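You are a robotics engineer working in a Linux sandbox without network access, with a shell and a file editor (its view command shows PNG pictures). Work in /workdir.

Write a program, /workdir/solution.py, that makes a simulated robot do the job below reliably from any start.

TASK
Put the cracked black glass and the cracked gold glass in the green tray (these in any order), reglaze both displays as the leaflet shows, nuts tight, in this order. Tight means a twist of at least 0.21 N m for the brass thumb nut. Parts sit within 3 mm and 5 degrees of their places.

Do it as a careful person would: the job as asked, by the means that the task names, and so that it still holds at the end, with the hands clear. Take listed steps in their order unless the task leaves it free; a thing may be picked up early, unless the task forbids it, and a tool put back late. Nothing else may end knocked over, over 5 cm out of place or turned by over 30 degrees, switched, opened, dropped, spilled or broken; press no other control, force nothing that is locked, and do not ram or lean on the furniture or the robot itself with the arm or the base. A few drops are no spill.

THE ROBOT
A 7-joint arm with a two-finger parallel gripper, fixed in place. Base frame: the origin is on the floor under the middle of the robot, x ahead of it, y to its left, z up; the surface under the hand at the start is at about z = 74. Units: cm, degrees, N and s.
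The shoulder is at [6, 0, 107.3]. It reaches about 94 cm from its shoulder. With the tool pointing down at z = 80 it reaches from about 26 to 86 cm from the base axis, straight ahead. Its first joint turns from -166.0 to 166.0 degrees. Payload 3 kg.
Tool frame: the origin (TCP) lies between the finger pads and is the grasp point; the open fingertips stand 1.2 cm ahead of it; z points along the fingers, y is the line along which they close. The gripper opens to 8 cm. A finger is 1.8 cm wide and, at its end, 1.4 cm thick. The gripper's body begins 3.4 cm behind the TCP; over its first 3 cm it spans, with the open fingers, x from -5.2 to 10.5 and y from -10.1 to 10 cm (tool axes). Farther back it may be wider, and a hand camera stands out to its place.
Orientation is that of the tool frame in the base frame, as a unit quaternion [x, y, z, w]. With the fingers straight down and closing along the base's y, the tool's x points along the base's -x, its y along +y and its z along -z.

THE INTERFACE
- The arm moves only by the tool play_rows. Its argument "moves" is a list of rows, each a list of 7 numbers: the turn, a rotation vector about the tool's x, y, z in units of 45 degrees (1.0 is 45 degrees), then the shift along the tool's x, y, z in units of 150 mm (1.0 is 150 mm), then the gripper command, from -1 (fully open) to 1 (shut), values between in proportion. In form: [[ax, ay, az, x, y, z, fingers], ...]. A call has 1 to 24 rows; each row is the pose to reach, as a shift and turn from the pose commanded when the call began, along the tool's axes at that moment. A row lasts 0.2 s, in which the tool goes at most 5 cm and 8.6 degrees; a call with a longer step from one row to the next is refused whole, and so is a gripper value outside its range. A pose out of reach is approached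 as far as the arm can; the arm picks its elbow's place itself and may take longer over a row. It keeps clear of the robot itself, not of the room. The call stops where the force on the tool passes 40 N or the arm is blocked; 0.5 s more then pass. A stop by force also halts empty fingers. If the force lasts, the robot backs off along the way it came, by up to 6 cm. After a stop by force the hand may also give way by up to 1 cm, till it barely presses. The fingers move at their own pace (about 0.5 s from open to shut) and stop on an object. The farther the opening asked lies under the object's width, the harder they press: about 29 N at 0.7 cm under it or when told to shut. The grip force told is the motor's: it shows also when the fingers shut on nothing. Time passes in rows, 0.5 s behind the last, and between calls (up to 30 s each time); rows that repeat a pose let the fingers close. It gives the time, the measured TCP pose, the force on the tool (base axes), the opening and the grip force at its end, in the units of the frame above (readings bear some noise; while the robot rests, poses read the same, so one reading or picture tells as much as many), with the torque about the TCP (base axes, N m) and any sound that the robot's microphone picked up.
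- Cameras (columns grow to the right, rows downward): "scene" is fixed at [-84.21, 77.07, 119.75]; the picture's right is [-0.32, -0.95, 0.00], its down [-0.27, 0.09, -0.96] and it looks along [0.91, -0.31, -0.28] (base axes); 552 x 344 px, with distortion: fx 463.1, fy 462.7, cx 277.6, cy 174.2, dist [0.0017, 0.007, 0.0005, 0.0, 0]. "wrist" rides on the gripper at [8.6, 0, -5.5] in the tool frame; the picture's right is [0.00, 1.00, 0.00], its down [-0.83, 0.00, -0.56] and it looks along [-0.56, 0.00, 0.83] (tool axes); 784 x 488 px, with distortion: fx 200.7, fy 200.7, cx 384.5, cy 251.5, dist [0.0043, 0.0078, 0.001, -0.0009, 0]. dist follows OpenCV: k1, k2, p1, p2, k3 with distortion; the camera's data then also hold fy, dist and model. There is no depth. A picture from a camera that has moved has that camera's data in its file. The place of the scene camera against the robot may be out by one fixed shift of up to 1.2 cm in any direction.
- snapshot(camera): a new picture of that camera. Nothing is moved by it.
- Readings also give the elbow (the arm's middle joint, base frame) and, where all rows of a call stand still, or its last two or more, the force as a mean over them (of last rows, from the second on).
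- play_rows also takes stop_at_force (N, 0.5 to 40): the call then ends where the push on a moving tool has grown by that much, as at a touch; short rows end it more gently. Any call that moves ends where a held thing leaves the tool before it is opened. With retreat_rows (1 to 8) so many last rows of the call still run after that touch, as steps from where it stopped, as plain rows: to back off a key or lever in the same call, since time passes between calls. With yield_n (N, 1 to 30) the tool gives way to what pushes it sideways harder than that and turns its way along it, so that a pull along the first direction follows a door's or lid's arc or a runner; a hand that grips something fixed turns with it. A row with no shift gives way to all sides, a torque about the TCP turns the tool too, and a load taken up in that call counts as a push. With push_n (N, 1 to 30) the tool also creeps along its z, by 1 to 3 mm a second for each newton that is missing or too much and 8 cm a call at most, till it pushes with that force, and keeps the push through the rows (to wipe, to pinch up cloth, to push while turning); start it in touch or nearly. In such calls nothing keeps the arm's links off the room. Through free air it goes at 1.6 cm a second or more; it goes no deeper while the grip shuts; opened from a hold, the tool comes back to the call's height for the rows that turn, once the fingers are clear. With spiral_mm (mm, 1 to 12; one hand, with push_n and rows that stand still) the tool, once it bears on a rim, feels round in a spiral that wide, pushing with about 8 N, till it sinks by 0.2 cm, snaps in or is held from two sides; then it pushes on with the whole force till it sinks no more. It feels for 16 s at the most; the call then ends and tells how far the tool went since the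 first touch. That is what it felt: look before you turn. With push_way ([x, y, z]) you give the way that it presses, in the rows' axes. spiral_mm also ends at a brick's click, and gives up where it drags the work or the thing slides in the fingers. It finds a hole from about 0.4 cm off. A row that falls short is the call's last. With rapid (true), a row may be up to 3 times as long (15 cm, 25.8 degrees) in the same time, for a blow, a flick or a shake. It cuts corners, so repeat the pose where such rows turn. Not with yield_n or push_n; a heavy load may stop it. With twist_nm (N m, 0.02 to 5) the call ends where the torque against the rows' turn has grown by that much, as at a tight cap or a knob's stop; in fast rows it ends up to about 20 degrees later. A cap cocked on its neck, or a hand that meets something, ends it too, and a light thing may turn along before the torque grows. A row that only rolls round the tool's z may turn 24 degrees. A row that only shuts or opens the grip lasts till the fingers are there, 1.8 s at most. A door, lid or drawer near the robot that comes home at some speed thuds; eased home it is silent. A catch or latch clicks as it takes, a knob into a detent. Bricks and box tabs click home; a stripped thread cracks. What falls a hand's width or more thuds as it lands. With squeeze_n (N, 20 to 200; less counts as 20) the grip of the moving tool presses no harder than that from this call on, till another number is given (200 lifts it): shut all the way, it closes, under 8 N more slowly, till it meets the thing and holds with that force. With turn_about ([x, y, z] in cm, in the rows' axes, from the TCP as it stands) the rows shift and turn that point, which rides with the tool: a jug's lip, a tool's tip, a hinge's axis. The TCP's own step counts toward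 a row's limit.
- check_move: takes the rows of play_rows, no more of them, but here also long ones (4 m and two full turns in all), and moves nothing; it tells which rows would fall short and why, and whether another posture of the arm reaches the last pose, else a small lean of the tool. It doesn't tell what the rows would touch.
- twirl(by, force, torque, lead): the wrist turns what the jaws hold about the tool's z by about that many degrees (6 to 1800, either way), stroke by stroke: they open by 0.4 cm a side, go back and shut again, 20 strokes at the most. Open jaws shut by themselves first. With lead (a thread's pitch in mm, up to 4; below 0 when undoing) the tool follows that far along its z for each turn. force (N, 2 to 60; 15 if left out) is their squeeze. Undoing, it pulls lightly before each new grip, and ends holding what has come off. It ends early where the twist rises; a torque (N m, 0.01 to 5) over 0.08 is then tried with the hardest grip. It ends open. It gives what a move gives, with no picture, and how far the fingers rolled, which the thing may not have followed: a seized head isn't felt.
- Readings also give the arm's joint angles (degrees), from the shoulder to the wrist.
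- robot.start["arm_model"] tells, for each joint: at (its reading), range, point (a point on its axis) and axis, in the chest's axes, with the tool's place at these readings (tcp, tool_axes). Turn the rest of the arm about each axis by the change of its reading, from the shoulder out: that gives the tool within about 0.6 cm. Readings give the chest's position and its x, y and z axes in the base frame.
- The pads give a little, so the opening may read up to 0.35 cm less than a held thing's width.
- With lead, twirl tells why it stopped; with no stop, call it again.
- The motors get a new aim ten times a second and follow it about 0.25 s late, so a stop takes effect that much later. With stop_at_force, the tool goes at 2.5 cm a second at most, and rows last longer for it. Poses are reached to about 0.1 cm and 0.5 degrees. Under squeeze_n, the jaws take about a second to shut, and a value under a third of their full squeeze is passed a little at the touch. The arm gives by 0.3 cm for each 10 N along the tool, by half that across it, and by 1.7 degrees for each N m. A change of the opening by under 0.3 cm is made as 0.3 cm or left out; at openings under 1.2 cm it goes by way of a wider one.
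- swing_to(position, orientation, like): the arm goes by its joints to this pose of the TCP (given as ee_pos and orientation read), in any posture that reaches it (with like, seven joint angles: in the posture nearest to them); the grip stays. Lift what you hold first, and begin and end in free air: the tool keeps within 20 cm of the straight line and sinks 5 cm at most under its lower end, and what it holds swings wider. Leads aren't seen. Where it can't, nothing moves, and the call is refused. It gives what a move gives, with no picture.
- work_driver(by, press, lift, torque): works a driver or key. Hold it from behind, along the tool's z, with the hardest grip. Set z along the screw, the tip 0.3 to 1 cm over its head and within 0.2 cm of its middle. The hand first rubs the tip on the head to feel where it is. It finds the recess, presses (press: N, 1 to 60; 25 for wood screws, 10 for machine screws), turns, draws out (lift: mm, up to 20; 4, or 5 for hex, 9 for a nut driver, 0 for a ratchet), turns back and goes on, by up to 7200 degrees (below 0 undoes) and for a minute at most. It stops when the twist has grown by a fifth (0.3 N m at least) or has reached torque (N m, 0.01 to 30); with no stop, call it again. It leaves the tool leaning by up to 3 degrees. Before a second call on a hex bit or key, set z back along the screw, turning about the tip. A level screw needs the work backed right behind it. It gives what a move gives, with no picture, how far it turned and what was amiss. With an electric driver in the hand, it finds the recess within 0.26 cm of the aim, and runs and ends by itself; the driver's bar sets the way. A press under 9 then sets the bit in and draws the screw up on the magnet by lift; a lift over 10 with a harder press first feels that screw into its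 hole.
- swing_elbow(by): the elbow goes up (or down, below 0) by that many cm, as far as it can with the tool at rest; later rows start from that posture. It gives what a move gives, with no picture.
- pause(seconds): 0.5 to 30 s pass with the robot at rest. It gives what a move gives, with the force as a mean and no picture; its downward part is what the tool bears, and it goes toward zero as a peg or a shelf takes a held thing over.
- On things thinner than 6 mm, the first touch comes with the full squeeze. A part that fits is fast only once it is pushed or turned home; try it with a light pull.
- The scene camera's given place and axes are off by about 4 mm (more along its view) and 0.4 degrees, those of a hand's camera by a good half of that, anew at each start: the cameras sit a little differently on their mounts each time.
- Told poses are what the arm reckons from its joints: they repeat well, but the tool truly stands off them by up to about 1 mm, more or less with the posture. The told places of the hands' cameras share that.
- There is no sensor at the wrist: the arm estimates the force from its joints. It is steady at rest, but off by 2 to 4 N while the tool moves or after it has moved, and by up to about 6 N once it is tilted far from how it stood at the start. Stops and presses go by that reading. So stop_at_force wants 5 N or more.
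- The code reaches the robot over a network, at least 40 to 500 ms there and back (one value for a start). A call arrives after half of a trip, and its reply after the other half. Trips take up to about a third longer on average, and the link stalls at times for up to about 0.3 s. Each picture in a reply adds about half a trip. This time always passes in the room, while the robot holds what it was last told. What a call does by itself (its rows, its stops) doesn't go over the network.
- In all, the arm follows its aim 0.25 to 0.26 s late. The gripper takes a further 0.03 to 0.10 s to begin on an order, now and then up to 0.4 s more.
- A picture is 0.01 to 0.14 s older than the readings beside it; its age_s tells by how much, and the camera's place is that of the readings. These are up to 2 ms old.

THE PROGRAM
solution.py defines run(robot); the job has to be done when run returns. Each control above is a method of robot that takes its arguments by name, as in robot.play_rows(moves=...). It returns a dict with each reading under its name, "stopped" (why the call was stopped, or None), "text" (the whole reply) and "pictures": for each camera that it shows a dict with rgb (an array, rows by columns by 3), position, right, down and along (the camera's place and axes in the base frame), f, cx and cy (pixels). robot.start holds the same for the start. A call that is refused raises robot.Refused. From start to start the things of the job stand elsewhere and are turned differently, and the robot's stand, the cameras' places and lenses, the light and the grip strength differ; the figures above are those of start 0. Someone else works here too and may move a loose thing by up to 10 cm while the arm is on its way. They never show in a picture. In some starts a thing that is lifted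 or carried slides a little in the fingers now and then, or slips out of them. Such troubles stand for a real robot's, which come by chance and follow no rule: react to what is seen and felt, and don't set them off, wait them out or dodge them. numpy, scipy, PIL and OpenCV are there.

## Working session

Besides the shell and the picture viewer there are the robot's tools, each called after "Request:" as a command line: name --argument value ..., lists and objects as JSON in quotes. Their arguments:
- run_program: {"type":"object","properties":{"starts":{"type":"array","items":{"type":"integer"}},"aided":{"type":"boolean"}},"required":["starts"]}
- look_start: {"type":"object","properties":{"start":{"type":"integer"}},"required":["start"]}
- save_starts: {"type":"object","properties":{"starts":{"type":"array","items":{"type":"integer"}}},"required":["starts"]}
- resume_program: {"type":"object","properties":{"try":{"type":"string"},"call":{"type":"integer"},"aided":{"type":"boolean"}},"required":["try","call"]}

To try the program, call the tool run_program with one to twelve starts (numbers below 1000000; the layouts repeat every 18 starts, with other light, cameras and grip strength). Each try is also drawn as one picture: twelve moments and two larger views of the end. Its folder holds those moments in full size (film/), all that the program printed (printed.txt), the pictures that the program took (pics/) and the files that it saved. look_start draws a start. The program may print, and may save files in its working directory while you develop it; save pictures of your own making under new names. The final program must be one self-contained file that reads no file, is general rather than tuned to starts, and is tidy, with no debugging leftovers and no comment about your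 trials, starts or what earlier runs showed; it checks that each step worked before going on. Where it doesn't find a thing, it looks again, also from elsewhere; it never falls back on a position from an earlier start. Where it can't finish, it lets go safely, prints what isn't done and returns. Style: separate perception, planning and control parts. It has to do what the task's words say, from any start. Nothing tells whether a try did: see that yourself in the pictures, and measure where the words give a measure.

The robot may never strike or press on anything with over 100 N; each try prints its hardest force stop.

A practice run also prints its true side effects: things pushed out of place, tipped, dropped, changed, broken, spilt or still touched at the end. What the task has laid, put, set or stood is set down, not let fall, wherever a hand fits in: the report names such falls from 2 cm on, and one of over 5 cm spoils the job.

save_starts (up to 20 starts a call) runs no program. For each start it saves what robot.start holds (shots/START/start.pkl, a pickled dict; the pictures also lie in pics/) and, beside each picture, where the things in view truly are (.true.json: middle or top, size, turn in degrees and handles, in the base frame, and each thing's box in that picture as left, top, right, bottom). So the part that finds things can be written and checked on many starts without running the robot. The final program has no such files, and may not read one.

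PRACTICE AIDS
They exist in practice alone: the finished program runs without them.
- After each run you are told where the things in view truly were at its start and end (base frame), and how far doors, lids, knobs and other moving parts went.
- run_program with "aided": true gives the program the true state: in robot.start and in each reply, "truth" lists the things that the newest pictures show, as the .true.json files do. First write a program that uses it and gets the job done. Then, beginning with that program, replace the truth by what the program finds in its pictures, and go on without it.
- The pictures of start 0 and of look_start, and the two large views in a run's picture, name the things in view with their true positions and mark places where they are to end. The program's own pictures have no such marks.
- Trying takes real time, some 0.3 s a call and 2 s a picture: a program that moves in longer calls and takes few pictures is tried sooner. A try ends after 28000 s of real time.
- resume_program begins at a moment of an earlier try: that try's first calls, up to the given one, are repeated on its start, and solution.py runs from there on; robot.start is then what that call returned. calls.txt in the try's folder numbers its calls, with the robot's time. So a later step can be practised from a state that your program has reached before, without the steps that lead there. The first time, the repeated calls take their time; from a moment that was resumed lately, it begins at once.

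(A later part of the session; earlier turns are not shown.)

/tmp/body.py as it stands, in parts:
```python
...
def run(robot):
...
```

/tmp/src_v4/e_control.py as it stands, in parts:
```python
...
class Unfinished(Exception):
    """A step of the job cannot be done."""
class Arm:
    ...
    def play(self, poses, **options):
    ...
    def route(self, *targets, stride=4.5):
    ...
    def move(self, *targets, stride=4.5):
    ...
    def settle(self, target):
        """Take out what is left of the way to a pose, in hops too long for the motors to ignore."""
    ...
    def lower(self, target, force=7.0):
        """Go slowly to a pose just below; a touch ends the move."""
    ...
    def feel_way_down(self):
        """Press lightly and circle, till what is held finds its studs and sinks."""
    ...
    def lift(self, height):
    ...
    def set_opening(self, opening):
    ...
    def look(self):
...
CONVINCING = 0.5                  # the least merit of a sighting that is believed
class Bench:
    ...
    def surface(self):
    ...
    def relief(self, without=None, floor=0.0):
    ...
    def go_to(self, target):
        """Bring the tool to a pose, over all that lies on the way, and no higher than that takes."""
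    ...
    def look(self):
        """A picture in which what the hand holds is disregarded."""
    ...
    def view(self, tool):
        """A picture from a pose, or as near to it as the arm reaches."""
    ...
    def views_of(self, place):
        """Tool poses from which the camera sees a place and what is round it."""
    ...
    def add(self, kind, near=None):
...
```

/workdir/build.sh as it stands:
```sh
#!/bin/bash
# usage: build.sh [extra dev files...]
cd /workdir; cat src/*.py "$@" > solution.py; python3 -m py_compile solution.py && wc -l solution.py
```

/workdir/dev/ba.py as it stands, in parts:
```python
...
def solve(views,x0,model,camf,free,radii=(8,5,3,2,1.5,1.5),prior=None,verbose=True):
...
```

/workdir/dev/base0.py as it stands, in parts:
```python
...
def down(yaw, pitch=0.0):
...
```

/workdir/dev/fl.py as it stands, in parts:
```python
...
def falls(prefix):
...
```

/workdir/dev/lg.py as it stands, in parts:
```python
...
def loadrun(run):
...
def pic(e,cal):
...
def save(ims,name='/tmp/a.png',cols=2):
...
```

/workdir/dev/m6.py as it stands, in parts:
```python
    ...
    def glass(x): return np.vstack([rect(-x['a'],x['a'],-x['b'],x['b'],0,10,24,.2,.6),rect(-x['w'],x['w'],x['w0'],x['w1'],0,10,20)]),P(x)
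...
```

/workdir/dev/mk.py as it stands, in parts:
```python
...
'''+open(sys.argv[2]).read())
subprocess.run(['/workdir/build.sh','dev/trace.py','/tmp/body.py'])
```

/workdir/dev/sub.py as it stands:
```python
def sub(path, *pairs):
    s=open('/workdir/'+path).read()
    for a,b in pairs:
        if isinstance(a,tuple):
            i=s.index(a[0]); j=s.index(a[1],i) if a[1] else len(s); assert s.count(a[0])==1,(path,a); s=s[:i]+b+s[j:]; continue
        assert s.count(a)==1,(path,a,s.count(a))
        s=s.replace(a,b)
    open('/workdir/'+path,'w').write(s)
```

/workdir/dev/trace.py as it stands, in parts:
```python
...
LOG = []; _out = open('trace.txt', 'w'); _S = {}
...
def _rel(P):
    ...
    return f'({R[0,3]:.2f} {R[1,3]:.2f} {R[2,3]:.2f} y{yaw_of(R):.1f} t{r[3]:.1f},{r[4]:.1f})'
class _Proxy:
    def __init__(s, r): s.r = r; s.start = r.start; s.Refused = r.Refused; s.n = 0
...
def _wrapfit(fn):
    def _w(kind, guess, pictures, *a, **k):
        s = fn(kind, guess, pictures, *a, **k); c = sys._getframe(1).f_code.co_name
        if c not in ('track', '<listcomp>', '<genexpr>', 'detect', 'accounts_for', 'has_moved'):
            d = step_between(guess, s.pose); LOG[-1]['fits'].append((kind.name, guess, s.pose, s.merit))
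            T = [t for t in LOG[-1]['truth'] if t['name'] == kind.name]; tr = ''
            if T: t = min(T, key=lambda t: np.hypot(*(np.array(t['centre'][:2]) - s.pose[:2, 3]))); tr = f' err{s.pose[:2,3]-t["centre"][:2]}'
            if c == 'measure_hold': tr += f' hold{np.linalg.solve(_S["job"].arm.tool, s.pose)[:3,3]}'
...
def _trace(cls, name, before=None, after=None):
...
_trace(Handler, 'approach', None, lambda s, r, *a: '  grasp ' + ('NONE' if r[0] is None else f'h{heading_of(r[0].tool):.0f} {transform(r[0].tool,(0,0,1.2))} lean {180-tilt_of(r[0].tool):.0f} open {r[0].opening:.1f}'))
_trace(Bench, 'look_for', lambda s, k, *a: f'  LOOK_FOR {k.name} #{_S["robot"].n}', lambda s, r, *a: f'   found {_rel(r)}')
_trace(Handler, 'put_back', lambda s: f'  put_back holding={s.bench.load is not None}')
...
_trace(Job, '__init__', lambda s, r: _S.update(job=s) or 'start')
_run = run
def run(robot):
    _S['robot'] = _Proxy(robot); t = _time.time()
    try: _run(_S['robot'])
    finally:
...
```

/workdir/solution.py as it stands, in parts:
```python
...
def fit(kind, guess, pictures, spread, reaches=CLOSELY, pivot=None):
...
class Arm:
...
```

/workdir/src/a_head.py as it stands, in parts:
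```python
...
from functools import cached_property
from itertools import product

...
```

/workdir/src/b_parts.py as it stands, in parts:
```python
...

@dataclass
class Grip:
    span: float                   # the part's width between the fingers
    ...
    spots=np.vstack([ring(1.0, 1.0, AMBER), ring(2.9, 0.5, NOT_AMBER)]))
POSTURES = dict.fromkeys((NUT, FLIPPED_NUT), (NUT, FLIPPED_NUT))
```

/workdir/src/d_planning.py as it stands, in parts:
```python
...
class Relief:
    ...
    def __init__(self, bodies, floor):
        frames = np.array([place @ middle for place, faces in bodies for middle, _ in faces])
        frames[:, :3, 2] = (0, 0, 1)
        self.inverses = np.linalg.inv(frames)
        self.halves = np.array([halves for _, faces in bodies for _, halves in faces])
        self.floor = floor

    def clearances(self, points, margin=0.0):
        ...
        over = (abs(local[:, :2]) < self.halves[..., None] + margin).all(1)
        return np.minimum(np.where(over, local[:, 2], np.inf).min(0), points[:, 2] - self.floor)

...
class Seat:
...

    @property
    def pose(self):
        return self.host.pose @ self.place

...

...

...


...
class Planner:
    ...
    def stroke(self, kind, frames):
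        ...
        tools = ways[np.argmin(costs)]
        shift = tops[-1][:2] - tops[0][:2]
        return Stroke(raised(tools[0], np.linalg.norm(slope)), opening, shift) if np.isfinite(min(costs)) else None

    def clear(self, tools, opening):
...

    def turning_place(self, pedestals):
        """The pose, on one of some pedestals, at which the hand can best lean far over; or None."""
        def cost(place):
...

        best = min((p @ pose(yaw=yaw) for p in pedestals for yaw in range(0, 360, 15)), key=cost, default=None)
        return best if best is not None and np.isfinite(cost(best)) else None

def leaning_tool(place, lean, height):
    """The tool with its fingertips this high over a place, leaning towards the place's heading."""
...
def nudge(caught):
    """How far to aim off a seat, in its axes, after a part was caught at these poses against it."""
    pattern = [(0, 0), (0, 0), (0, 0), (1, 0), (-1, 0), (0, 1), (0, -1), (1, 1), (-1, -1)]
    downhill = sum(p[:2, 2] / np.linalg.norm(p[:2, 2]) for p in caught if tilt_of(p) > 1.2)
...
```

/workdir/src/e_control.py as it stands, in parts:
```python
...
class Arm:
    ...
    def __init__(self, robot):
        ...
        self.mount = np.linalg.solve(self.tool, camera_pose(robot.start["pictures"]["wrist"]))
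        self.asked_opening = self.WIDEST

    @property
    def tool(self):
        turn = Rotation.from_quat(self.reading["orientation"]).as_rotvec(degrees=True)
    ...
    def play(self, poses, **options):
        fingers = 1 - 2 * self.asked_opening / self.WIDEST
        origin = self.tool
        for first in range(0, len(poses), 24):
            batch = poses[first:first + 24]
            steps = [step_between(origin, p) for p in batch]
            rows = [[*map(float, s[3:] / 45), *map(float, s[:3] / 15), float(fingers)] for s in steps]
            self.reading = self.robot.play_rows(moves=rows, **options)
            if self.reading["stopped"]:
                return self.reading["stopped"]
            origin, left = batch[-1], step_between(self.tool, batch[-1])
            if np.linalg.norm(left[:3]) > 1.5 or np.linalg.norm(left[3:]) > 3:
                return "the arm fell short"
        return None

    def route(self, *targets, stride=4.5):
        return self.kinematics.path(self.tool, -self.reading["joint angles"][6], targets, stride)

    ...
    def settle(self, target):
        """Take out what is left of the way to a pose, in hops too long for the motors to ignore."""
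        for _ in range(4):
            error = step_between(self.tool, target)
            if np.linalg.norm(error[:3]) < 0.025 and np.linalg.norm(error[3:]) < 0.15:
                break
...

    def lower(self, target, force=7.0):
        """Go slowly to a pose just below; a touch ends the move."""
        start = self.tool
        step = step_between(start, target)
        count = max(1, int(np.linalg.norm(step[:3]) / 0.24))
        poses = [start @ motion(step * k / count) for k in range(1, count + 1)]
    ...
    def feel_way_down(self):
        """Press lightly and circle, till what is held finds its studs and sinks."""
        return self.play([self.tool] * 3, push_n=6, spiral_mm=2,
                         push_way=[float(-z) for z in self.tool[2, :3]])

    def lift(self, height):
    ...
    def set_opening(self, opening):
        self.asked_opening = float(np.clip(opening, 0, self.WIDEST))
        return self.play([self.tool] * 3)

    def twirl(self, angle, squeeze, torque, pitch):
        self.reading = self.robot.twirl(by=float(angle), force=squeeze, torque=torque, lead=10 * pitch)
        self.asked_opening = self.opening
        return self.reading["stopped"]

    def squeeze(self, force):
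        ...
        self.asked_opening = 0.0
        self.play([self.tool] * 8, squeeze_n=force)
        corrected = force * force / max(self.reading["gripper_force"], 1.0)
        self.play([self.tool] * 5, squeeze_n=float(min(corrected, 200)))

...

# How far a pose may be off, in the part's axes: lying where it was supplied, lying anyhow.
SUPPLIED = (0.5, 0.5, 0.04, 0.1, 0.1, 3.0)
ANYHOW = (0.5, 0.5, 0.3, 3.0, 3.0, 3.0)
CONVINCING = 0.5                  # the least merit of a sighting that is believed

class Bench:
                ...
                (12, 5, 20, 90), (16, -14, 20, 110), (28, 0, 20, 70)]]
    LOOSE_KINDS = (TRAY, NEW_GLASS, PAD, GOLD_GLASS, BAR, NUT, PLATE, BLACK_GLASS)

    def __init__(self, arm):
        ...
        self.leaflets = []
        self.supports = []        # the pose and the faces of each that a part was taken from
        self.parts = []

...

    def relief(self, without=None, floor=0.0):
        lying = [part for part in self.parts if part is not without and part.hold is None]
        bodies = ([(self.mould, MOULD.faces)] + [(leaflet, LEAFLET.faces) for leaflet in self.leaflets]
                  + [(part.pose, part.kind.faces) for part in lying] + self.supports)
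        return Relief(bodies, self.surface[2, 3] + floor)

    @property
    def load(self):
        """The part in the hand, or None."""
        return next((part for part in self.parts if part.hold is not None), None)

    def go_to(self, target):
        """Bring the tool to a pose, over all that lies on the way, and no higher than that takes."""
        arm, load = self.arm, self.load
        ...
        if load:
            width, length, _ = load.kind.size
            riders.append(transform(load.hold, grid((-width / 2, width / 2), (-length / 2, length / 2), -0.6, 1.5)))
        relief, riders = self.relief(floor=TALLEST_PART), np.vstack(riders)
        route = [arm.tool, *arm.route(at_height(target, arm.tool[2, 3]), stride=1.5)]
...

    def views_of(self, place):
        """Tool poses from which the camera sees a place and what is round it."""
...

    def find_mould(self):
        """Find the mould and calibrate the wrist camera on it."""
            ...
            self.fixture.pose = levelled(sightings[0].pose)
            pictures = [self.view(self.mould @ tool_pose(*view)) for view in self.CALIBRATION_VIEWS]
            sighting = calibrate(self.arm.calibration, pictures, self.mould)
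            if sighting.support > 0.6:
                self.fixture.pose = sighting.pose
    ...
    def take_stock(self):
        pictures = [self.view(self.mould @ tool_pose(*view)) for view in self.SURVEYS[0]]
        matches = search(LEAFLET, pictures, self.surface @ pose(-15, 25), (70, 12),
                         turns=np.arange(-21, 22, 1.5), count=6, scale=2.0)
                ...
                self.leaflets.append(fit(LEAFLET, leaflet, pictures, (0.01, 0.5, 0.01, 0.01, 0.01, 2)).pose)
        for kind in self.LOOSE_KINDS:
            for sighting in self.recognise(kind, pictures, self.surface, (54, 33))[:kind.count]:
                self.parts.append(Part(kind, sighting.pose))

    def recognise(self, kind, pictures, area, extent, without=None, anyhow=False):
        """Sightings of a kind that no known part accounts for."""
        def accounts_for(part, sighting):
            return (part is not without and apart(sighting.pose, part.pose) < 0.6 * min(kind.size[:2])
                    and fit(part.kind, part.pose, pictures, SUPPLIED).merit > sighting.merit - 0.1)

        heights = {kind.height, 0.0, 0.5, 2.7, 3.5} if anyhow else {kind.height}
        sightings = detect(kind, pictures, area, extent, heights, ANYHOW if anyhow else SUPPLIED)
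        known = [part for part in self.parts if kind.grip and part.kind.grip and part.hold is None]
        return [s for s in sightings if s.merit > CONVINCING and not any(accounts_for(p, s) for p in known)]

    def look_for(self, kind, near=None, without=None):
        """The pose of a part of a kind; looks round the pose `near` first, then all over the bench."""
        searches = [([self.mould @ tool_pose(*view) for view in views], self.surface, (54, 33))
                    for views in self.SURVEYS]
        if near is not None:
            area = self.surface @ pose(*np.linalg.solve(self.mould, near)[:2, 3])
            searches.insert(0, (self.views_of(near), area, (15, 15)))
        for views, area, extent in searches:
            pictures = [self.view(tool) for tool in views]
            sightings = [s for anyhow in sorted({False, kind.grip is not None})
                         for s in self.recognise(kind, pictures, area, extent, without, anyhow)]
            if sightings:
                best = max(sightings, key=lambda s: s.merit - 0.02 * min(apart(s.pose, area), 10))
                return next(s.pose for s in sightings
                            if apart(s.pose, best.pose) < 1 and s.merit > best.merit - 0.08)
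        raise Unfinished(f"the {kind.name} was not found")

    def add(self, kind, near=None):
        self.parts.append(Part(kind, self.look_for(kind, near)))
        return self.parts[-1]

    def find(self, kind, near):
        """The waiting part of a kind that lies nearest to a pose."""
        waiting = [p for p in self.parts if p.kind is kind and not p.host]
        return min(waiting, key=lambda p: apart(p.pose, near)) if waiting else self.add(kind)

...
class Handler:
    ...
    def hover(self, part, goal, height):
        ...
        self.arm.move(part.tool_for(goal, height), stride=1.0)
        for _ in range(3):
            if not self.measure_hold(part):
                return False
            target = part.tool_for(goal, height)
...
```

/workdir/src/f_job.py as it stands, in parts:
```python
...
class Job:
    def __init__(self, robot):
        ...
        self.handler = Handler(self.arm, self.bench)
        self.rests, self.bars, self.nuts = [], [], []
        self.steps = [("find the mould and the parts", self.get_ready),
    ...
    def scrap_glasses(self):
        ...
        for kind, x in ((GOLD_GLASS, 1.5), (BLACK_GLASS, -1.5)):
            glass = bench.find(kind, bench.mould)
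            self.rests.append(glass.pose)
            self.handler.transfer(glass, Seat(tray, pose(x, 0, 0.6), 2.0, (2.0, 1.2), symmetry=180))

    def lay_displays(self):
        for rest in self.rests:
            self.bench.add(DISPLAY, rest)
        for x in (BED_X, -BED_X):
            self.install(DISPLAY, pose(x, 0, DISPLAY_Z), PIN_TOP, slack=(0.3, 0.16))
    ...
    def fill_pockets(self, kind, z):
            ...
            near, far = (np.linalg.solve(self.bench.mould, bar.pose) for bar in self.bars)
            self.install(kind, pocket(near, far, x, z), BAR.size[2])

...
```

```bash
cd /workdir; cat > /tmp/ed2.py <<'E'
exec(open('/workdir/dev/sub.py').read())
sub('src/d_planning.py',
('''        shift = tops[-1][:2] - tops[0][:2]
        return Stroke(raised(tools[0], np.linalg.norm(slope)), opening, shift) if np.isfinite(min(costs)) else None
''','''        return Stroke(tools[0], opening, tops[-1][:2] - tops[0][:2]) if np.isfinite(min(costs)) else None
'''),
('''[(0, 0), (0, 0), (0, 0), (1, 0), (-1, 0), (0, 1), (0, -1), (1, 1), (-1, -1)]''','''[(0, 0), (0, 0), (1, 0), (-1, 0), (0, 0), (0, 1), (0, -1), (1, 1), (-1, -1)]'''),
('''@dataclass
class Grasp:''','''class TraySeat(Seat):
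    def holds(self, kind, frame, lift=0.0):
        """Whether a part lies anywhere inside the tray."""
        corners = transform(np.linalg.solve(self.host.pose, frame), kind.corners)
        return (abs(corners) < (TRAY.size[0] / 2, TRAY.size[1] / 2, 2.0 + lift)).all()


@dataclass
class Grasp:'''))
sub('src/e_control.py',
('''        self.asked_opening = self.WIDEST

''','''        self.asked_opening = self.WIDEST
        self.aim = self.tool      # the pose that the robot was last told; its rows count from there

'''),
(('''        origin = self.tool
        for first''','''    def route('''),
'''        for first in range(0, len(poses), 24):
            batch = poses[first:first + 24]
            steps = [step_between(self.aim, p) for p in batch]
            rows = [[*map(float, s[3:] / 45), *map(float, s[:3] / 15), float(fingers)] for s in steps]
            self.reading = self.robot.play_rows(moves=rows, **options)
            lag = step_between(batch[-1], self.tool)
            shift, turn = np.linalg.norm(lag.reshape(2, 3), axis=1)
            followed = shift < 0.14 and turn < 0.7 and not self.reading["stopped"]
            self.aim = batch[-1] @ motion(0.3 * lag) if followed else self.tool
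            if self.reading["stopped"] or shift > 1.5 or turn > 3:
                return self.reading["stopped"] or "the arm fell short"
        return None

'''),
('''        for _ in range(4):
            error = step_between(self.tool, target)
            if np.linalg.norm(error[:3]) < 0.025 and np.linalg.norm(error[3:]) < 0.15:''',
'''        for _ in range(3):
            error = step_between(self.tool, target)
            if np.linalg.norm(error[:3]) < 0.04 and np.linalg.norm(error[3:]) < 0.2:'''),
('''    def lower(self, target, force=7.0):
        """Go slowly to a pose just below; a touch ends the move."""''','''    def lower(self, target, force=7.0, stride=0.24):
        """Go slowly to a pose just below; a touch ends the move."""'''),
('''int(np.linalg.norm(step[:3]) / 0.24))''','''int(np.linalg.norm(step[:3]) / stride))'''),
('''        return self.play([self.tool] * 3, push_n=6, spiral_mm=2,
                         push_way=[float(-z) for z in self.tool[2, :3]])
''','''        return self.play([self.aim] * 3, push_n=6, spiral_mm=2, push_way=[float(-z) for z in self.tool[2, :3]])

    def rub(self, shift):
        """Move sideways while pressing lightly down."""
        return self.play([pose(*shift * k / 24) @ self.aim for k in range(1, 25)], push_n=6)
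'''),
('''        return self.play([self.tool] * 3)

    def twirl''','''        return self.play([self.aim] * 3)

    def twirl'''),
('''        self.asked_opening = self.opening
        return self.reading["stopped"]''','''        self.aim, self.asked_opening = self.tool, self.opening
        return self.reading["stopped"]'''),
('''self.play([self.tool] * 8, squeeze_n''','''self.play([self.aim] * 8, squeeze_n'''),
('''self.play([self.tool] * 5, squeeze_n''','''self.play([self.aim] * 5, squeeze_n'''),
(('''# How far a pose may be off, in the part''','''CONVINCING = 0.5'''),
'''# How far a pose may be off, in the part's axes: lying flat at a known height, lying anyhow, after a fall.
FLAT = (0.5, 0.5, 0.04, 0.1, 0.1, 3.0)
ANYHOW = (0.5, 0.5, 0.3, 3.0, 3.0, 3.0)
FALLEN = (1.0, 1.0, 1.0, 12.0, 12.0, 6.0)
'''),
('''        self.supports = []        # the pose and the faces of each that a part was taken from
''','''        self.pedestals = []       # the tops of those on which flat parts are supplied
'''),
(('''    def relief(self, without''','''    @property
    def load'''),
'''    def relief(self, without=None, floor=0.0):
        bodies = [(leaflet, LEAFLET.faces) for leaflet in self.leaflets] + [(top, REST) for top in self.pedestals]
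        bodies += [((first + second) / 2 if first[0, 0] * second[0, 0] + first[1, 0] * second[1, 0] > 0
                    else (first + second @ pose(yaw=180)) / 2, REST_LINK)
                   for first, second in combinations(self.pedestals, 2) if 8 < apart(first, second) < 10.5]
        bodies += [part.kind.body(part.pose) for part in [self.fixture, *self.parts]
                   if part is not without and part.hold is None]
        return Relief(bodies, self.surface[2, 3] + floor)

    def planner(self, without=None):
        return Planner(self.relief(without), self.mould, self.arm.kinematics)

'''),
('''            width, length, _ = load.kind.size
            riders.append(transform(load.hold, grid((-width / 2, width / 2), (-length / 2, length / 2), -0.6, 1.5)))
''','''            riders.append(transform(load.hold, grid(*load.kind.ranges, -0.6, 1.5)))
'''),
(('''    def views_of(self''','''    def find_mould'''),
'''    def views_of(self, place, stands=((-4, 90), (4, 90))):
        """Pictures of a place and what is round it, each from so far to its side and with such a heading."""
        x, y, _ = np.linalg.solve(self.mould, place)[:3, 3]
        return [self.view(self.mould @ tool_pose(np.clip(x, -45, 28) + side, np.clip(y + 1, -19, 14), 13, heading))
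                for side, heading in stands]

    def survey(self, views):
        return [self.view(self.mould @ tool_pose(*view)) for view in views]

    def under(self, place):
        """The spot of the bench under a pose."""
        return self.surface @ pose(*np.linalg.solve(self.mould, place)[:2, 3])

'''),
('''            pictures = [self.view(self.mould @ tool_pose(*view)) for view in self.CALIBRATION_VIEWS]
            sighting = calibrate(self.arm.calibration, pictures, self.mould)
''','''            sighting = calibrate(self.arm.calibration, self.survey(self.CALIBRATION_VIEWS), self.mould)
'''),
('''        pictures = [self.view(self.mould @ tool_pose(*view)) for view in self.SURVEYS[0]]
''','''        pictures = self.survey(self.SURVEYS[0])
'''),
(('''        for kind in self.LOOSE_KINDS:''',None),
'''        for kind in self.LOOSE_KINDS:
            sightings = detect(kind, pictures, self.surface, self.EXTENT, (kind.height,), FLAT)
            for sighting in self.unexplained(sightings, pictures, CONVINCING)[:kind.count]:
                self.enter(kind, sighting.pose)

    def enter(self, kind, frame):
        """Add a part to the stock, and with it what it is supplied on."""
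        part = Part(kind, frame)
        self.parts.append(part)
        supplied = at_height(levelled(frame), self.surface[2, 3] + kind.height)
        if abs(kind.rise(frame, supplied)).max() < 0.6:
            part.pose = supplied
            if kind in (GOLD_GLASS, BLACK_GLASS):
                self.enter(DISPLAY, supplied @ DISPLAY_UNDER_GLASS)
            elif kind.height:
                self.pedestals.append(supplied)
        return part

    def unexplained(self, sightings, pictures, least_merit, sought=None):
        """The sightings that neither the leaflet's drawings nor a known part account for; the best first."""
        def accounts_for(part, sighting):
            return (sighting.kind.grip and apart(sighting.pose, part.pose) < 0.6 * min(sighting.kind.size[:2])
                    and fit(part.kind, part.pose, pictures, FLAT, WIDELY).merit > sighting.merit - 0.1)

        ground = Relief([(leaflet, LEAFLET.faces) for leaflet in self.leaflets], self.surface[2, 3])
        known = [part for part in self.parts if part.kind.grip and part is not sought and part.hold is None]
        return [s for s in sorted(sightings, key=lambda s: -s.merit)
                if s.merit > least_merit and ground.room(transform(s.pose, s.kind.corners)) > -1
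                and not any(accounts_for(part, s) for part in known)]

    def recognise(self, kind, pictures, area, extent, least_merit, sought):
        """Sightings of a part, however it may lie."""
        sightings = detect(kind, pictures, area, extent, (kind.height,), FLAT)
        for posture in postures(kind) if kind.grip else ():
            sightings += detect(posture, pictures, area, extent, range(5), FALLEN, posture.tumbles)
        return self.unexplained(sightings, pictures, least_merit, sought)

    def searches(self, near):
        """Pictures, with the area that they cover: round the pose `near` first, then all over the bench."""
        if near is not None:
            yield self.views_of(near), self.under(near), (15, 15)
        for views in self.SURVEYS:
            yield self.survey(views), self.surface, self.EXTENT

    def look_for(self, kind, near=None, sought=None):
        """A sighting of a part of a kind, confirmed from three sides."""
        examined = []
        for pictures, area, extent in self.searches(near):
            hints = self.recognise(kind, pictures, area, extent, 0.6 * CONVINCING, sought)
            for hint in islice((h for h in hints if all(apart(h.pose, place) > 2 for place in examined)), 3):
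                examined.append(hint.pose)
                close = self.views_of(hint.pose, ((0, 150), (0, 90), (0, 30)))
                sightings = self.recognise(kind, close, self.under(hint.pose), (4, 4), 1.1 * CONVINCING, sought)
                if sightings:
                    return sightings[0]
        raise Unfinished(f"the {kind.name} was not found")

    def find(self, kind, near):
        """The waiting part of a kind that lies nearest to a pose."""
        waiting = [part for part in self.parts if part.kind is kind and not part.host]
        if waiting:
            return min(waiting, key=lambda part: apart(part.pose, near))
        sighting = self.look_for(kind)
        return self.enter(sighting.kind, sighting.pose)

    def find_again(self, part):
        sighting = self.look_for(part.kind, part.pose, part)
        part.kind, part.pose = sighting.kind, sighting.pose

    def refresh(self, part, pictures):
        """Correct the pose of a part that is in view; returns by how much, or None if it is not there."""
        guess, spread = self.relief(part).bed(part.kind, part.pose), FLAT
        if tilt_of(guess) > 1 or abs(part.kind.rise(part.pose, guess)).max() > 0.35:
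            guess, spread = part.pose, ANYHOW
        sighting = max((fit(kind, guess, pictures, spread, WIDELY) for kind in postures(part.kind)),
                       key=lambda s: s.merit + 0.05 * (s.kind is part.kind))
        if sighting.merit < 0.8 * CONVINCING:
            return None
        change = np.linalg.norm(step_between(part.pose, sighting.pose)[:3])
        part.kind, part.pose = sighting.kind, sighting.pose
        return change

    def has_moved(self, host, picture):
        """Whether a picture tells against where the tray or the mould is thought to stand."""
        sighting = fit(host.kind, host.pose, [picture], FLAT, WIDELY)
        return sighting.support < 0.17 or host.kind.displacement(host.pose, sighting.pose) > 0.5

    def locate(self, host):
        """Measure anew where the tray or the mould stands; what lies in it goes along."""
        guess = host.pose
        for _ in range(2):
            sighting = fit(host.kind, guess, self.views_of(guess), FLAT, WIDELY)
            if sighting.merit > 0.9 * CONVINCING:
                guess = sighting.pose
                break
            guess = self.look_for(host.kind, guess).pose
        if host.kind.displacement(host.pose, guess) > 0.1:
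            change = at_height(levelled(guess), host.pose[2, 3]) @ np.linalg.inv(host.pose)
            for part in [host] + [part for part in self.parts if part.host is host]:
                part.pose = change @ part.pose


class Handler:
    """Picks parts up and sets them down, looking before and after each move that counts."""

    def __init__(self, arm, bench):
        self.arm, self.bench = arm, bench
        self.taken_at = None      # the pose of the part in the hand, and the tool's, as it was taken

    def transfer(self, part, seat):
        """Bring a part to its seat, from wherever it lies or falls."""
        bench = self.bench
        for attempt in range(12):
            if (part.kind.upright and self.pick(part, seat.poses(part.kind))
                    and self.place(part, seat) and self.check(part, seat)):
                break
            self.put_back()
            bench.find_again(part)
            bench.locate(seat.host)
            if not seat.holds(part.kind, part.pose):
                self.make_ready(part, seat)
            elif attempt or not bench.planner(part).grasp(part, seat.poses(part.kind)):
                break
        else:
            raise Unfinished(f"the {part.kind.name} could not be brought into its place")
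        part.host = seat.host
        return part

    def make_ready(self, part, seat):
        """Shift or turn a stray part till it lies so that it can be taken."""
        for _ in range(5):
            planner = self.bench.planner(part)
            goals = seat.poses(part.kind) if part.kind.upright else planner.turning_places(self.bench.pedestals)[:1]
            if len(part.misses) > 2 or not planner.grasp(part, goals):
                stroke = planner.topple(part) if tilt_of(part.pose) > ON_EDGE else planner.drag(part, goals)
                if stroke is None:
                    return
                self.shove(part, stroke)
            elif part.kind.upright:
                return
            elif self.pick(part, goals):
                self.turn_over(part, goals[0])
            self.bench.find_again(part)

    def shove(self, part, stroke):
        arm = self.arm
        arm.asked_opening = stroke.opening
        if not self.bench.go_to(raised(stroke.tool, 2.5)):
            arm.lower(raised(stroke.tool, -0.5), force=5, stride=0.12)
            arm.rub(stroke.shift)
            part.pose = pose(*stroke.shift) @ part.pose
        arm.lift(4)
        part.drags.append(stroke.shift / np.linalg.norm(stroke.shift))
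        part.misses.clear()

    def turn_over(self, nut, place):
        """Set the nut in the hand on a pedestal and turn it upright there, in two quarter turns."""
        arm, bench, span = self.arm, self.bench, nut.kind.grip.span
        if not (self.measure_hold(nut) and self.set_down(nut, nut.tool_for(place))):
            return
        if bench.refresh(nut, [arm.look()]) is None or nut.kind.upright:
            return
        place, (back, forth) = at_height(levelled(nut.pose), place[2, 3]), QUARTER_TURN
        arm.asked_opening = span + 1.0
        bench.go_to(leaning_tool(place, back, 3))
        for before, after in ((NUT_WHEEL / 2, span / 2), (span / 2, NUT_WHEEL / 2 + NUT_BOSS)):
            arm.move(leaning_tool(place, back, before), stride=1.0)
            arm.set_opening(span - 0.8)
            if arm.opening < span - 0.5 or arm.move(leaning_tool(place, back, before + 0.8),
                                                    leaning_tool(place, forth, after + 0.8)):
                break
            arm.lower(leaning_tool(place, forth, after), stride=0.12)
            arm.set_opening(span + 1.0)
        arm.set_opening(span + 1.0)
        arm.move(raised(arm.tool, 4), leaning_tool(place, 0, 7))

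    def pick(self, part, goals):
        """Take a part so that it can be set down at one of the goals; returns whether it is in the hand."""
        arm, bench, grip = self.arm, self.bench, part.kind.grip
        grasp, picture = self.approach(part, goals)
        if grasp is None:
            return False
        tool = part.pose @ grasp.tool
        over = raised(tool, 0.5 + part.kind.size[2] - min(grip.tips, 0))
        if not (arm.move(over, stride=1.0) or arm.settle(over)):
            arm.lower(tool, force=10, stride=0.14)
        change = bench.refresh(part, [picture, arm.look()])
        part.misses.append(tool)
        if change is None or change > 0.35 or arm.tool[2, 3] > tool[2, 3] + 0.45:
            arm.lift(4)
            return False
        arm.set_opening(grip.span - 0.8)
        if abs(arm.opening - grip.span) > 0.45:
            self.let_go(part)
            return False
        self.taken_at = part.pose, arm.tool
        contact = arm.tool @ pose(z=0.8)
        part.hold = pose(z=0.8) @ motion([0, 0, 0, grasp.roll, 0, 0]) @ np.linalg.solve(contact, part.pose)
        part.hold[1, 3] = 0.0
        arm.lift(1)
        if self.holds(part):
            part.misses.clear()
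        return part.hold is not None

    def approach(self, part, goals):
        """Bring the open fingers over a part; returns the grasp and the picture that confirms it."""
        arm, bench, kind = self.arm, self.bench, part.kind
        for _ in range(4):
            grasp = bench.planner(part).grasp(part, goals)
            if grasp is None:
                break
            arm.asked_opening = grasp.opening
            if bench.go_to(raised(part.pose @ grasp.tool, 3.5 - min(kind.grip.tips, 0))):
                part.misses.append(part.pose @ grasp.tool)
                break
            picture = arm.look()
            change = bench.refresh(part, [picture])
            if change is None or part.kind is not kind:
                break
            if change < 0.3:
                return grasp, picture
        return None, None

    def holds(self, part):
        """Whether the part is still between the fingers; if not, it is taken to lie under them."""
        if part.hold is not None:
            part.pose = self.arm.tool @ part.hold
        if self.arm.opening < part.kind.grip.span - 0.5:
            part.hold = None
        return part.hold is not None

    def measure_hold(self, part):
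        """See how the part sits in the fingers now; returns whether it still does."""
        if not self.holds(part):
            return False
        tool = self.arm.tool
        contact = pose(*transform(tool, (0, 0, 0.4)), heading_of(tool))
        sighting = track(part.kind, part.pose, [self.arm.look()], contact)
        if sighting.merit > 0.6 * CONVINCING:
            part.hold, part.pose = np.linalg.solve(tool, sighting.pose), sighting.pose
        return True

    def carry(self, part, seat):
        """Bring the part in the hand over its seat; returns the pose it is to take there, or None."""
        bench = self.bench
        for located in (False, True):
            goal = bench.planner().goal(part, seat.poses(part.kind))
            if goal is None:
                return None
            bench.go_to(part.tool_for(goal, seat.guided + 2.0))
            if not self.measure_hold(part):
                return None
            if located or not bench.has_moved(seat.host, bench.look()):
                return goal
            bench.locate(seat.host)

    def place(self, part, seat):
        """Bring the part in the hand into its seat and let go of it; returns whether that was done."""
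        arm = self.arm
        goal = self.carry(part, seat)
        if goal is None:
            return False
        caught = []
        for _ in range(12):
            aim = goal @ pose(*nudge(caught))
            if not self.hover(part, aim, max(seat.guided, self.drop(part, aim)) + 0.3):
                return False
            drop = self.drop(part, aim)
            if drop > HIGHEST_RELEASE:
                return False
            if caught and seat.walled and drop < seat.guided - 0.3:
                self.lead_in(part, aim, seat.guided)
            arm.lower(part.tool_for(aim, drop))
            if seat.studded and self.holds(part) and part.pose[2, 3] > aim[2, 3] + drop + 0.25:
                arm.feel_way_down()
            if not self.measure_hold(part):
                return False
            if not seat.holds(part.kind, part.pose, drop + 0.06):
                caught.append(np.linalg.solve(goal, part.pose))
            elif drop < seat.guided or part.kind.displacement(goal, part.pose) < 0.3 * seat.slack[0]:
                self.let_go(part)
                return True
            arm.lift(max(goal[2, 3] + seat.guided + 0.6 - part.pose[2, 3], 0.6))
        return False

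    def drop(self, part, goal):
        """How far over its goal the part is when the fingers can go no lower."""
        return self.bench.planner().release(part.kind, part.tool_for(goal))[0]

    def hover(self, part, goal, height):
        """Hold the part exactly over a pose, by what the camera sees of it."""
        self.arm.move(part.tool_for(goal, height), stride=1.0)
        for _ in range(3):
            if not self.measure_hold(part):
                return False
            target = part.tool_for(goal, height)
            correction = np.linalg.norm(step_between(self.arm.tool, target)[:3])
            self.arm.settle(target)
            if correction < 0.2:
                break
        return self.holds(part)

    def lead_in(self, part, goal, rim):
        """Bring a flat part into a tight pocket, the end nearer to the fingers first."""
        end = np.copysign(1, np.linalg.inv(part.hold)[1, 3])
        over, dipped, pushed, level = map(part.tool_for, slanted_way(part.kind, goal, rim, end))
        if not (self.arm.move(over, stride=1.0) or self.arm.lower(dipped)):
            self.arm.move(pushed, level, stride=0.25)

    def let_go(self, part):
        self.arm.set_opening(max(self.arm.opening, part.kind.grip.span + 2 * RELEASE_GAP))
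        part.hold = None
        self.arm.lift(4)

    def set_down(self, part, tool):
        """Let go of the part in the hand at a pose of the tool; returns whether it got that far."""
        self.bench.go_to(raised(tool, 2.5))
        if not self.holds(part):
            return False
        self.arm.lower(tool, stride=0.14)
        self.holds(part)
        self.let_go(part)
        return True

    def put_back(self):
        """Set what is in the hand down where it was taken from."""
        part = self.bench.load
        if part and self.holds(part):
            origin, tool = self.taken_at
            shift = origin[:2, 3] - (tool @ part.hold)[:2, 3]
            self.set_down(part, pose(*shift) @ tool)

    def check(self, part, seat):
        """Whether a part that was let go lies in its seat."""
        arm, bench = self.arm, self.bench
        pictures, aside = [arm.look()], raised(arm.tool @ motion([1.5, 2.0, 0, 0, 0, 0]), 3)
        if bench.has_moved(seat.host, pictures[0]):
            bench.locate(seat.host)
        for last in (False, True):
            sighting = fit(part.kind, at_height(part.pose, seat.pose[2, 3]), pictures, ANYHOW)
            if sighting.merit > 0.8 * CONVINCING and seat.holds(part.kind, sighting.pose):
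                part.pose = sighting.pose
                return True
            if not last:
                pictures.append(bench.view(aside))
        return False
'''),
('''    LOOSE_KINDS = (TRAY,''','''    EXTENT = (54, 33)             # of the bench round the mould
    LOOSE_KINDS = (TRAY,'''))
sub('src/a_head.py',('from itertools import product','from itertools import combinations, islice, product'))
sub('src/b_parts.py',('''POSTURES = dict.fromkeys((NUT, FLIPPED_NUT), (NUT, FLIPPED_NUT))
''','''

def postures(kind):
    """The kinds that a part can turn into by a fall."""
    return (NUT, FLIPPED_NUT) if kind.name == NUT.name else (kind,)
'''))
sub('src/d_planning.py',
('''        frames = np.array([place @ middle for place, faces in bodies for middle, _ in faces])
''','''        frames = np.array([place @ middle for place, faces in bodies for middle, _ in faces]).reshape(-1, 4, 4)
'''),
('''for _, halves in faces])''','''for _, halves in faces]).reshape(-1, 2)'''),
('''np.where(over, local[:, 2], np.inf).min(0), points''','''local[:, 2].min(0, where=over, initial=np.inf), points'''),
('''    def turning_place(self, pedestals):
        """The pose, on one of some pedestals, at which the hand can best lean far over; or None."""''','''    def turning_places(self, pedestals):
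        """The poses on some pedestals at which the hand can lean far over; the best first."""'''),
(('''        best = min((p @ pose(yaw=yaw)''','''def leaning_tool'''),'''        places = [top @ pose(yaw=yaw) for top in pedestals for yaw in range(0, 360, 15)]
        costs = [cost(place) for place in places]
        return [places[k] for k in np.argsort(costs) if np.isfinite(costs[k])]


'''))
sub('src/e_control.py',
('''        bodies += [((first + second) / 2 if first[0, 0] * second[0, 0] + first[1, 0] * second[1, 0] > 0
                    else (first + second @ pose(yaw=180)) / 2, REST_LINK)
''','''        bodies += [(pose(*(first + second)[:3, 3] / 2, yaw_of(first)), REST_LINK)
'''))
sub('src/f_job.py',
('self.rests, self.bars, self.nuts = [], [], []','self.bars, self.nuts = [], []'),
('''            glass = bench.find(kind, bench.mould)
            self.rests.append(glass.pose)
            self.handler.transfer(glass, Seat(tray, pose(x, 0, 0.6), 2.0, (2.0, 1.2), symmetry=180))
''','''            seat = TraySeat(tray, pose(x, 0, 0.6), 2.0, (2.0, 1.2), symmetry=180)
            self.handler.transfer(bench.find(kind, bench.mould), seat)
'''),
('''        for rest in self.rests:
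            self.bench.add(DISPLAY, rest)
''',''),
('pocket(near, far, x, z), BAR.size[2])','pocket(near, far, x, z), BAR.size[2], walled=True)'))
E
python3 /tmp/ed2.py && grep -n SUPPLIED src/*.py; ./build.sh; python3 -m pyflakes solution.py 2>&1 | head
```

```text
1703 solution.py
python3.13: No module named pyflakes
```

```bash
cd /workdir
cat > /tmp/ed3.py <<'E'
exec(open('/workdir/dev/sub.py').read())
sub('dev/trace.py',
("lambda s, r, *a: f'   found {_rel(r)}')","lambda s, r, *a: f'   found {_rel(r.pose)} m{r.merit:.2f} up={r.kind.upright}' + _truth(r.kind, r.pose))\n"
"_trace(Handler, 'shove', lambda s, p, k: f'  SHOVE #{_S[\"robot\"].n} {_rel(k.tool @ POINTING_DOWN)} by {k.shift @ s.bench.mould[:2, :2]}')\n"
"_trace(Handler, 'turn_over', lambda s, p, k: f'  TURN_OVER #{_S[\"robot\"].n} {_rel(k)}')\n"
"_trace(Handler, 'lead_in', lambda s, *a: '  LEAD_IN')\n"
"_trace(Planner, 'drag', None, lambda s, r, *a: f'  drag plan {r is not None} cpu {_time.process_time():.0f}')"),
("class _Proxy:","""def _truth(kind, P):
    T = [t for t in LOG[-1]['truth'] if t['name'] == kind.name and 'centre' in t]
    if not T: return ''
    t = min(T, key=lambda t: np.hypot(*(np.array(t['centre'][:2]) - P[:2, 3])))
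    return f' TRUTH {_rel(pose(*t["centre"], t["yaw"]))[:-10]}) tilt {t["tilt"]}'
class _Proxy:"""),
("if c not in ('track', '<listcomp>', '<genexpr>', 'detect', 'accounts_for', 'has_moved'):","if c == '<genexpr>' and sys._getframe(2).f_code.co_name == 'refresh': c = 'refresh' + '' * kind.upright + '_flip' * (not kind.upright)\n        if c not in ('track', '<listcomp>', '<genexpr>', 'detect', 'accounts_for', 'has_moved'):"),
("if T: t = min(T, key=lambda t: np.hypot(*(np.array(t['centre'][:2]) - s.pose","T = [t for t in T if 'centre' in t]\n            if T: t = min(T, key=lambda t: np.hypot(*(np.array(t['centre'][:2]) - s.pose"),
("    try: _run(_S['robot'])","    try: _run(_prepare(_S['robot']))"),
("_run = run\n","_run = run\ndef _prepare(robot): return robot\n"))
E
python3 /tmp/ed3.py
cat > dev/mk2.py <<'E'
# usage: mk2.py <run> <transfers done> <further transfers|99> [extra dev files] -> solution.py that resumes inside the next transfer
import sys,base64,subprocess
exec(open('/workdir/dev/lg.py').read())
M,cal,E=loadrun(sys.argv[1])
class A: pass
b=Bench(A()); b.fixture.pose=M; b.survey=lambda v:[pic(e,cal) for e in E[10:16] if abs(e['tool'][2,3]-M[2,3]-24)<1][:3]; b.take_stock()
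print([p.kind.name.split()[-1] for p in b.parts],len(b.pedestals),len(b.leaflets))
blob=base64.b64encode(pickle.dumps(dict(M=M.tolist(),cal=cal.values.tolist(),mount=E[0]['mount'].tolist(),leaflets=[l.tolist() for l in b.leaflets],pedestals=[l.tolist() for l in b.pedestals],parts=[(p.kind.name,p.pose.tolist()) for p in b.parts]))).decode()
open('/tmp/body.py','w').write(f'''

import base64
_B = pickle.loads(base64.b64decode("{blob}")); _N = dict(done={sys.argv[2]}, more={sys.argv[3]}, n=0); AT_TOOL = True
def _prepare(robot):
    st = robot.start; st.setdefault('arm_model', dict(point=[[5.97, 0, 0]])); st.setdefault('chest position', [0.03, 0, 107.3])
    if 'wrist' not in (st.get('pictures') or {{}}): st['pictures'] = robot.r.snapshot(camera='wrist')['pictures']
    return robot
def get_ready(job):
    arm, b = job.arm, job.bench; arm.mount = np.array(_B['mount']); arm.calibration.values = np.array(_B['cal']); arm.asked_opening = arm.opening
    b.fixture.pose = np.array(_B['M']); LOG.append((b.mould, arm.calibration.values.copy())); K = {{k.name: k for k in (*b.LOOSE_KINDS, DISPLAY)}}
    b.leaflets, b.pedestals = [list(map(np.array, _B[k])) for k in ('leaflets', 'pedestals')]; b.parts = [Part(K[n], np.array(p)) for n, p in _B['parts']]
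Job.get_ready = get_ready
_t2, _l2 = Handler.transfer, Bench.locate
def transfer(s, part, seat):
    _N['n'] += 1
    if _N['n'] <= _N['done']:
        part.pose, part.host = seat.pose, seat.host; return part
    if _N['n'] > _N['done'] + _N['more']: raise Unfinished('enough')
    if _N['n'] == _N['done'] + 1:
        _N['live'] = True
        if AT_TOOL: part.pose = pose(*s.arm.tool[:3, 3], yaw_of(part.pose))
        s.arm.lift(3); s.bench.find_again(part); s.bench.locate(seat.host); s.make_ready(part, seat)
    return _t2(s, part, seat)
Handler.transfer = transfer
Bench.locate = lambda s, h: _l2(s, h) if _N.get('live') else None
''')
subprocess.run(['/workdir/build.sh','dev/trace.py','/tmp/body.py']+sys.argv[4:])
E
python3 dev/mk2.py 031_start304 6 1; grep -c " at (" runs/031_start30{1,4,8,9}/trace.txt runs/029_start124/trace.txt
```

```text
1825 solution.py
['tray', 'glass', 'glass', 'pad', 'pad', 'glass', 'display', 'bar', 'bar', 'nut', 'nut', 'plate', 'glass', 'display'] 6 2
runs/031_start301/trace.txt:6
runs/031_start304/trace.txt:7
runs/031_start308/trace.txt:13
runs/031_start309/trace.txt:3
runs/029_start124/trace.txt:5
```

Request:
resume_program --try "031_start304" --call 226 --aided true

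```text
start 304: the program ran to its end; ended at 691 s after 189 calls; force stops 0; side effects: none; picture: runs/035_start304/film.png
truly, at the start (base frame, cm): cracked black glass middle [9.5, 57.2, 76.8], turned -50.0 degrees; scrap top [25.1, 69.7, 74.4], turned -43.0 degrees; cracked gold glass middle [15.4, 50.1, 76.8], turned -50.0 degrees; bare display middle [8.3, 56.2, 76.6], turned -50.0 degrees; new white glass middle [40.8, 21.0, 76.6], turned -31.0 degrees; orange press pad middle [-0.4, 61.9, 76.7], turned -36.0 degrees; black guide bar middle [49.5, 56.4, 74.7], turned 109.0 degrees; bare display middle [14.2, 49.1, 76.6], turned -50.0 degrees; new white glass middle [48.7, 16.3, 76.6], turned -31.0 degrees; orange press pad middle [9.3, 75.3, 76.7], turned -71.0 degrees; black guide bar middle [28.9, 32.3, 74.7], turned 140.0 degrees; clear press plate middle [61.4, 31.6, 75.7], turned -45.0 degrees; brass thumb nut middle [57.0, 13.2, 74.7], turned -40.0 degrees; brass thumb nut middle [52.6, 9.0, 74.7], turned 116.0 degrees; bonding mould middle [35.6, 44.3, 76.8], turned -45.0 degrees; new glass rest middle [44.7, 18.6, 75.2], turned -31.0 degrees
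truly, at the end (base frame, cm): cracked black glass middle [24.2, 70.8, 74.7], turned -43.0 degrees; scrap top [25.1, 69.7, 74.4], turned -43.0 degrees; cracked gold glass middle [26.3, 68.8, 74.5], turned -43.0 degrees; bare display middle [32.7, 47.2, 76.7], turned -45.0 degrees; new white glass middle [40.8, 28.5, 75.1], turned -63.0 degrees; orange press pad middle [-0.4, 61.9, 76.7], turned -36.0 degrees; black guide bar middle [40.1, 48.8, 76.7], turned -45.0 degrees; bare display middle [38.6, 41.3, 76.7], turned -45.0 degrees; new white glass middle [48.7, 16.3, 76.6], turned -31.0 degrees; orange press pad middle [9.3, 75.3, 76.7], turned -71.0 degrees; black guide bar middle [31.1, 39.7, 76.7], turned 135.0 degrees; clear press plate middle [61.4, 31.6, 75.7], turned -45.0 degrees; brass thumb nut middle [57.0, 13.2, 74.7], turned -40.0 degrees; brass thumb nut middle [52.6, 9.0, 74.7], turned 116.0 degrees; bonding mould middle [35.6, 44.3, 76.8], turned -45.0 degrees; new glass rest middle [44.7, 18.6, 75.2], turned -31.0 degrees
Stopped: the new white glass could not be brought into its place. Not done: lay the new glasses; lay the press pads; set the press plate over the studs; put the nuts on the studs; tighten the nuts.
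```

```bash
cd /workdir; cut -c1-160 runs/035_start304/trace.txt | head -24; tail -3 runs/035_start304/trace.txt
```

```text
start
  LOOK_FOR new white glass #1
   found (14.83 -7.53 -0.98 y-17.9 t-0.1,-21.7) m0.86 up=True TRUTH (14.83 -7.52 -0.93 y-18.0) tilt 21
  locate bonding mould
  #19 locate       (-0.02 0.00 -0.04 y0.1 t0.1,-0.0) m0.66 moved 0.05/0.2 err[0.01 0.02]
   same
  drag plan False cpu 6
new white glass at (14.83 -7.53 -0.98 y-17.9 t-0.1,-21.7) t=368.7 #19
  grasp NONE
  put_back holding=False
  LOOK_FOR new white glass #19
   found (14.83 -7.50 -1.04 y-17.9 t0.1,-21.4) m0.88 up=True TRUTH (14.83 -7.52 -0.93 y-18.0) tilt 21
  locate bonding mould
  #33 locate       (-0.01 -0.01 -0.02 y0.0 t0.0,-0.0) m0.67 moved 0.03/0.0 err[0.01 0.01]
   same
  drag plan False cpu 11
  grasp NONE
  put_back holding=False
  LOOK_FOR new white glass #33
   found (14.86 -7.52 -1.00 y-17.8 t-0.1,-21.4) m0.86 up=True TRUTH (14.83 -7.52 -0.93 y-18.0) tilt 21
  locate bonding mould
  #47 locate       (-0.02 0.01 -0.02 y0.0 t0.0,0.0) m0.69 moved 0.03/0.0 err[0.02 0.02]
   same
  drag plan False cpu 17
  drag plan False cpu 76
  put_back holding=False
real 334s cpu 76s pictures 92
```

```bash
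cd /workdir; cat > dev/ob.py <<'E'
# offline bench from a run: stock, with the first n transfers done
exec(open('/workdir/dev/fl.py').read())
class _A: kinematics=Kinematics({'chest position':[0.03,0,107.3],'arm_model':dict(point=[[5.97,0,0]])})
def offline(run,n):
    M,cal,E=loadrun(run); b=Bench(_A()); b.fixture.pose=M; b.survey=lambda v:[pic(e,cal) for e in E[10:16] if abs(e['tool'][2,3]-M[2,3]-24)<1][:3]; b.take_stock()
    job=Job.__new__(Job); job.bench=b; job.bars=[]; job.nuts=[]; b.locate=lambda h:None; out=[]
    class H:
        def transfer(s,part,seat):
            out.append((part,seat))
            if len(out)>n: raise Unfinished
            part.pose,part.host=seat.pose,seat.host; return part
    job.handler=H()
    try:
        for f in (job.scrap_glasses,job.lay_displays,job.set_bars,job.lay_glasses,job.lay_pads,job.set_plate,job.start_nuts): f()
    except Unfinished: pass
    return (b,*out[-1])
def rel(b,P):
    R=np.linalg.solve(b.mould,P); r=step_between(levelled(R),R); return f'({R[0,3]:.2f} {R[1,3]:.2f} {R[2,3]:.2f} y{yaw_of(R):.1f} t{r[3]:.1f},{r[4]:.1f})'
def plot(b,extra=(),name='/tmp/a.png',k=10,win=((-50,45),(-26,30))):
    xs,ys=np.arange(*win[0],1/k),np.arange(*win[1],1/k)[::-1]; R=b.relief(); H=np.zeros((len(ys),len(xs)))
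    for i,y in enumerate(ys): H[i]=8-R.clearances(transform(b.surface,np.c_[xs,np.full(len(xs),y),np.full(len(xs),8)]))
    im=cv2.applyColorMap(np.clip(H*36,0,255).astype(np.uint8),cv2.COLORMAP_TURBO)[...,::-1].copy()
    for pts,col in extra:
        for x,y,_ in transform(np.linalg.inv(b.mould),pts): cv2.circle(im,(int((x-win[0][0])*k),int((win[1][1]-y)*k)),1,col,-1)
    if name: Image.fromarray(im).save(name)
    return im
E
cat > /tmp/t.py <<'E'
exec(open('/workdir/dev/ob.py').read())
b,part,seat=offline('031_start304',6)
part.pose=b.mould@pose(14.83,-7.53,-.98,-17.9)@motion([0,0,0,-.1,-21.7,0])
P=b.planner(part); print(rel(b,P.relief.bed(part.kind,part.pose)))
for a in np.arange(0,360,22.5):
    way=b.mould[:2,:2]@unit(a); F=list(P.relief.slide(part.kind,part.pose,way))
    G=[tilt_of(f)<3 and P.grasp(Part(part.kind,f),seat.poses(part.kind)) for f in F]
    print(a,len(F),[round(g.cost) if g else ('-' if g is None else 't') for g in G],bool(F) and P.stroke(part.kind,[part.pose]+F[:3]) is not None)
plot(b)
E
python3 /tmp/t.py
```

```text
(14.83 -7.53 -1.88 y-17.9 t-0.0,-2.8)
0.0 0 [] False
22.5 0 [] False
45.0 0 [] False
67.5 0 [] False
90.0 0 [] False
112.5 0 [] False
135.0 0 [] False
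157.5 0 [] False
180.0 0 [] False
202.5 0 [] False
225.0 0 [] False
247.5 0 [] False
270.0 0 [] False
292.5 0 [] False
315.0 0 [] False
337.5 0 [] False
```

```bash
cd /workdir; cat >> /tmp/t.py <<'E'
pts=transform(part.pose,part.kind.underside); c=P.relief.clearances(pts); print(c.min(),(c<-.15).sum())
plot(b,[(pts,(255,255,255)),(pts[c<-.15],(255,0,0))],k=20,win=((0,35),(-20,10)))
for a in (45,67.5,90,247.5,270):
    way=b.mould[:2,:2]@unit(a); q=pts[c>-.15]
    for s in (.25,.5,.75,1): cc=P.relief.clearances(q+[*s*way,0]); print(a,s,cc.min().round(2),(cc<-.15).sum(),end=' | ')
    print()
E
python3 /tmp/t.py | tail -6
```

```text
-0.06265884395779153 0
45 0.25 -0.41 1 | 45 0.5 -0.41 1 | 45 0.75 -0.41 3 | 45 1 -0.51 5 | 
67.5 0.25 -0.41 1 | 67.5 0.5 -0.41 1 | 67.5 0.75 -0.41 1 | 67.5 1 -0.06 0 | 
90 0.25 -2.05 1 | 90 0.5 -2.05 2 | 90 0.75 -2.05 3 | 90 1 -2.05 4 | 
247.5 0.25 -0.06 0 | 247.5 0.5 -0.06 0 | 247.5 0.75 -2.05 1 | 247.5 1 -2.05 1 | 
270 0.25 -0.06 0 | 270 0.5 -0.41 1 | 270 0.75 -0.41 2 | 270 1 -0.52 3 | 
```

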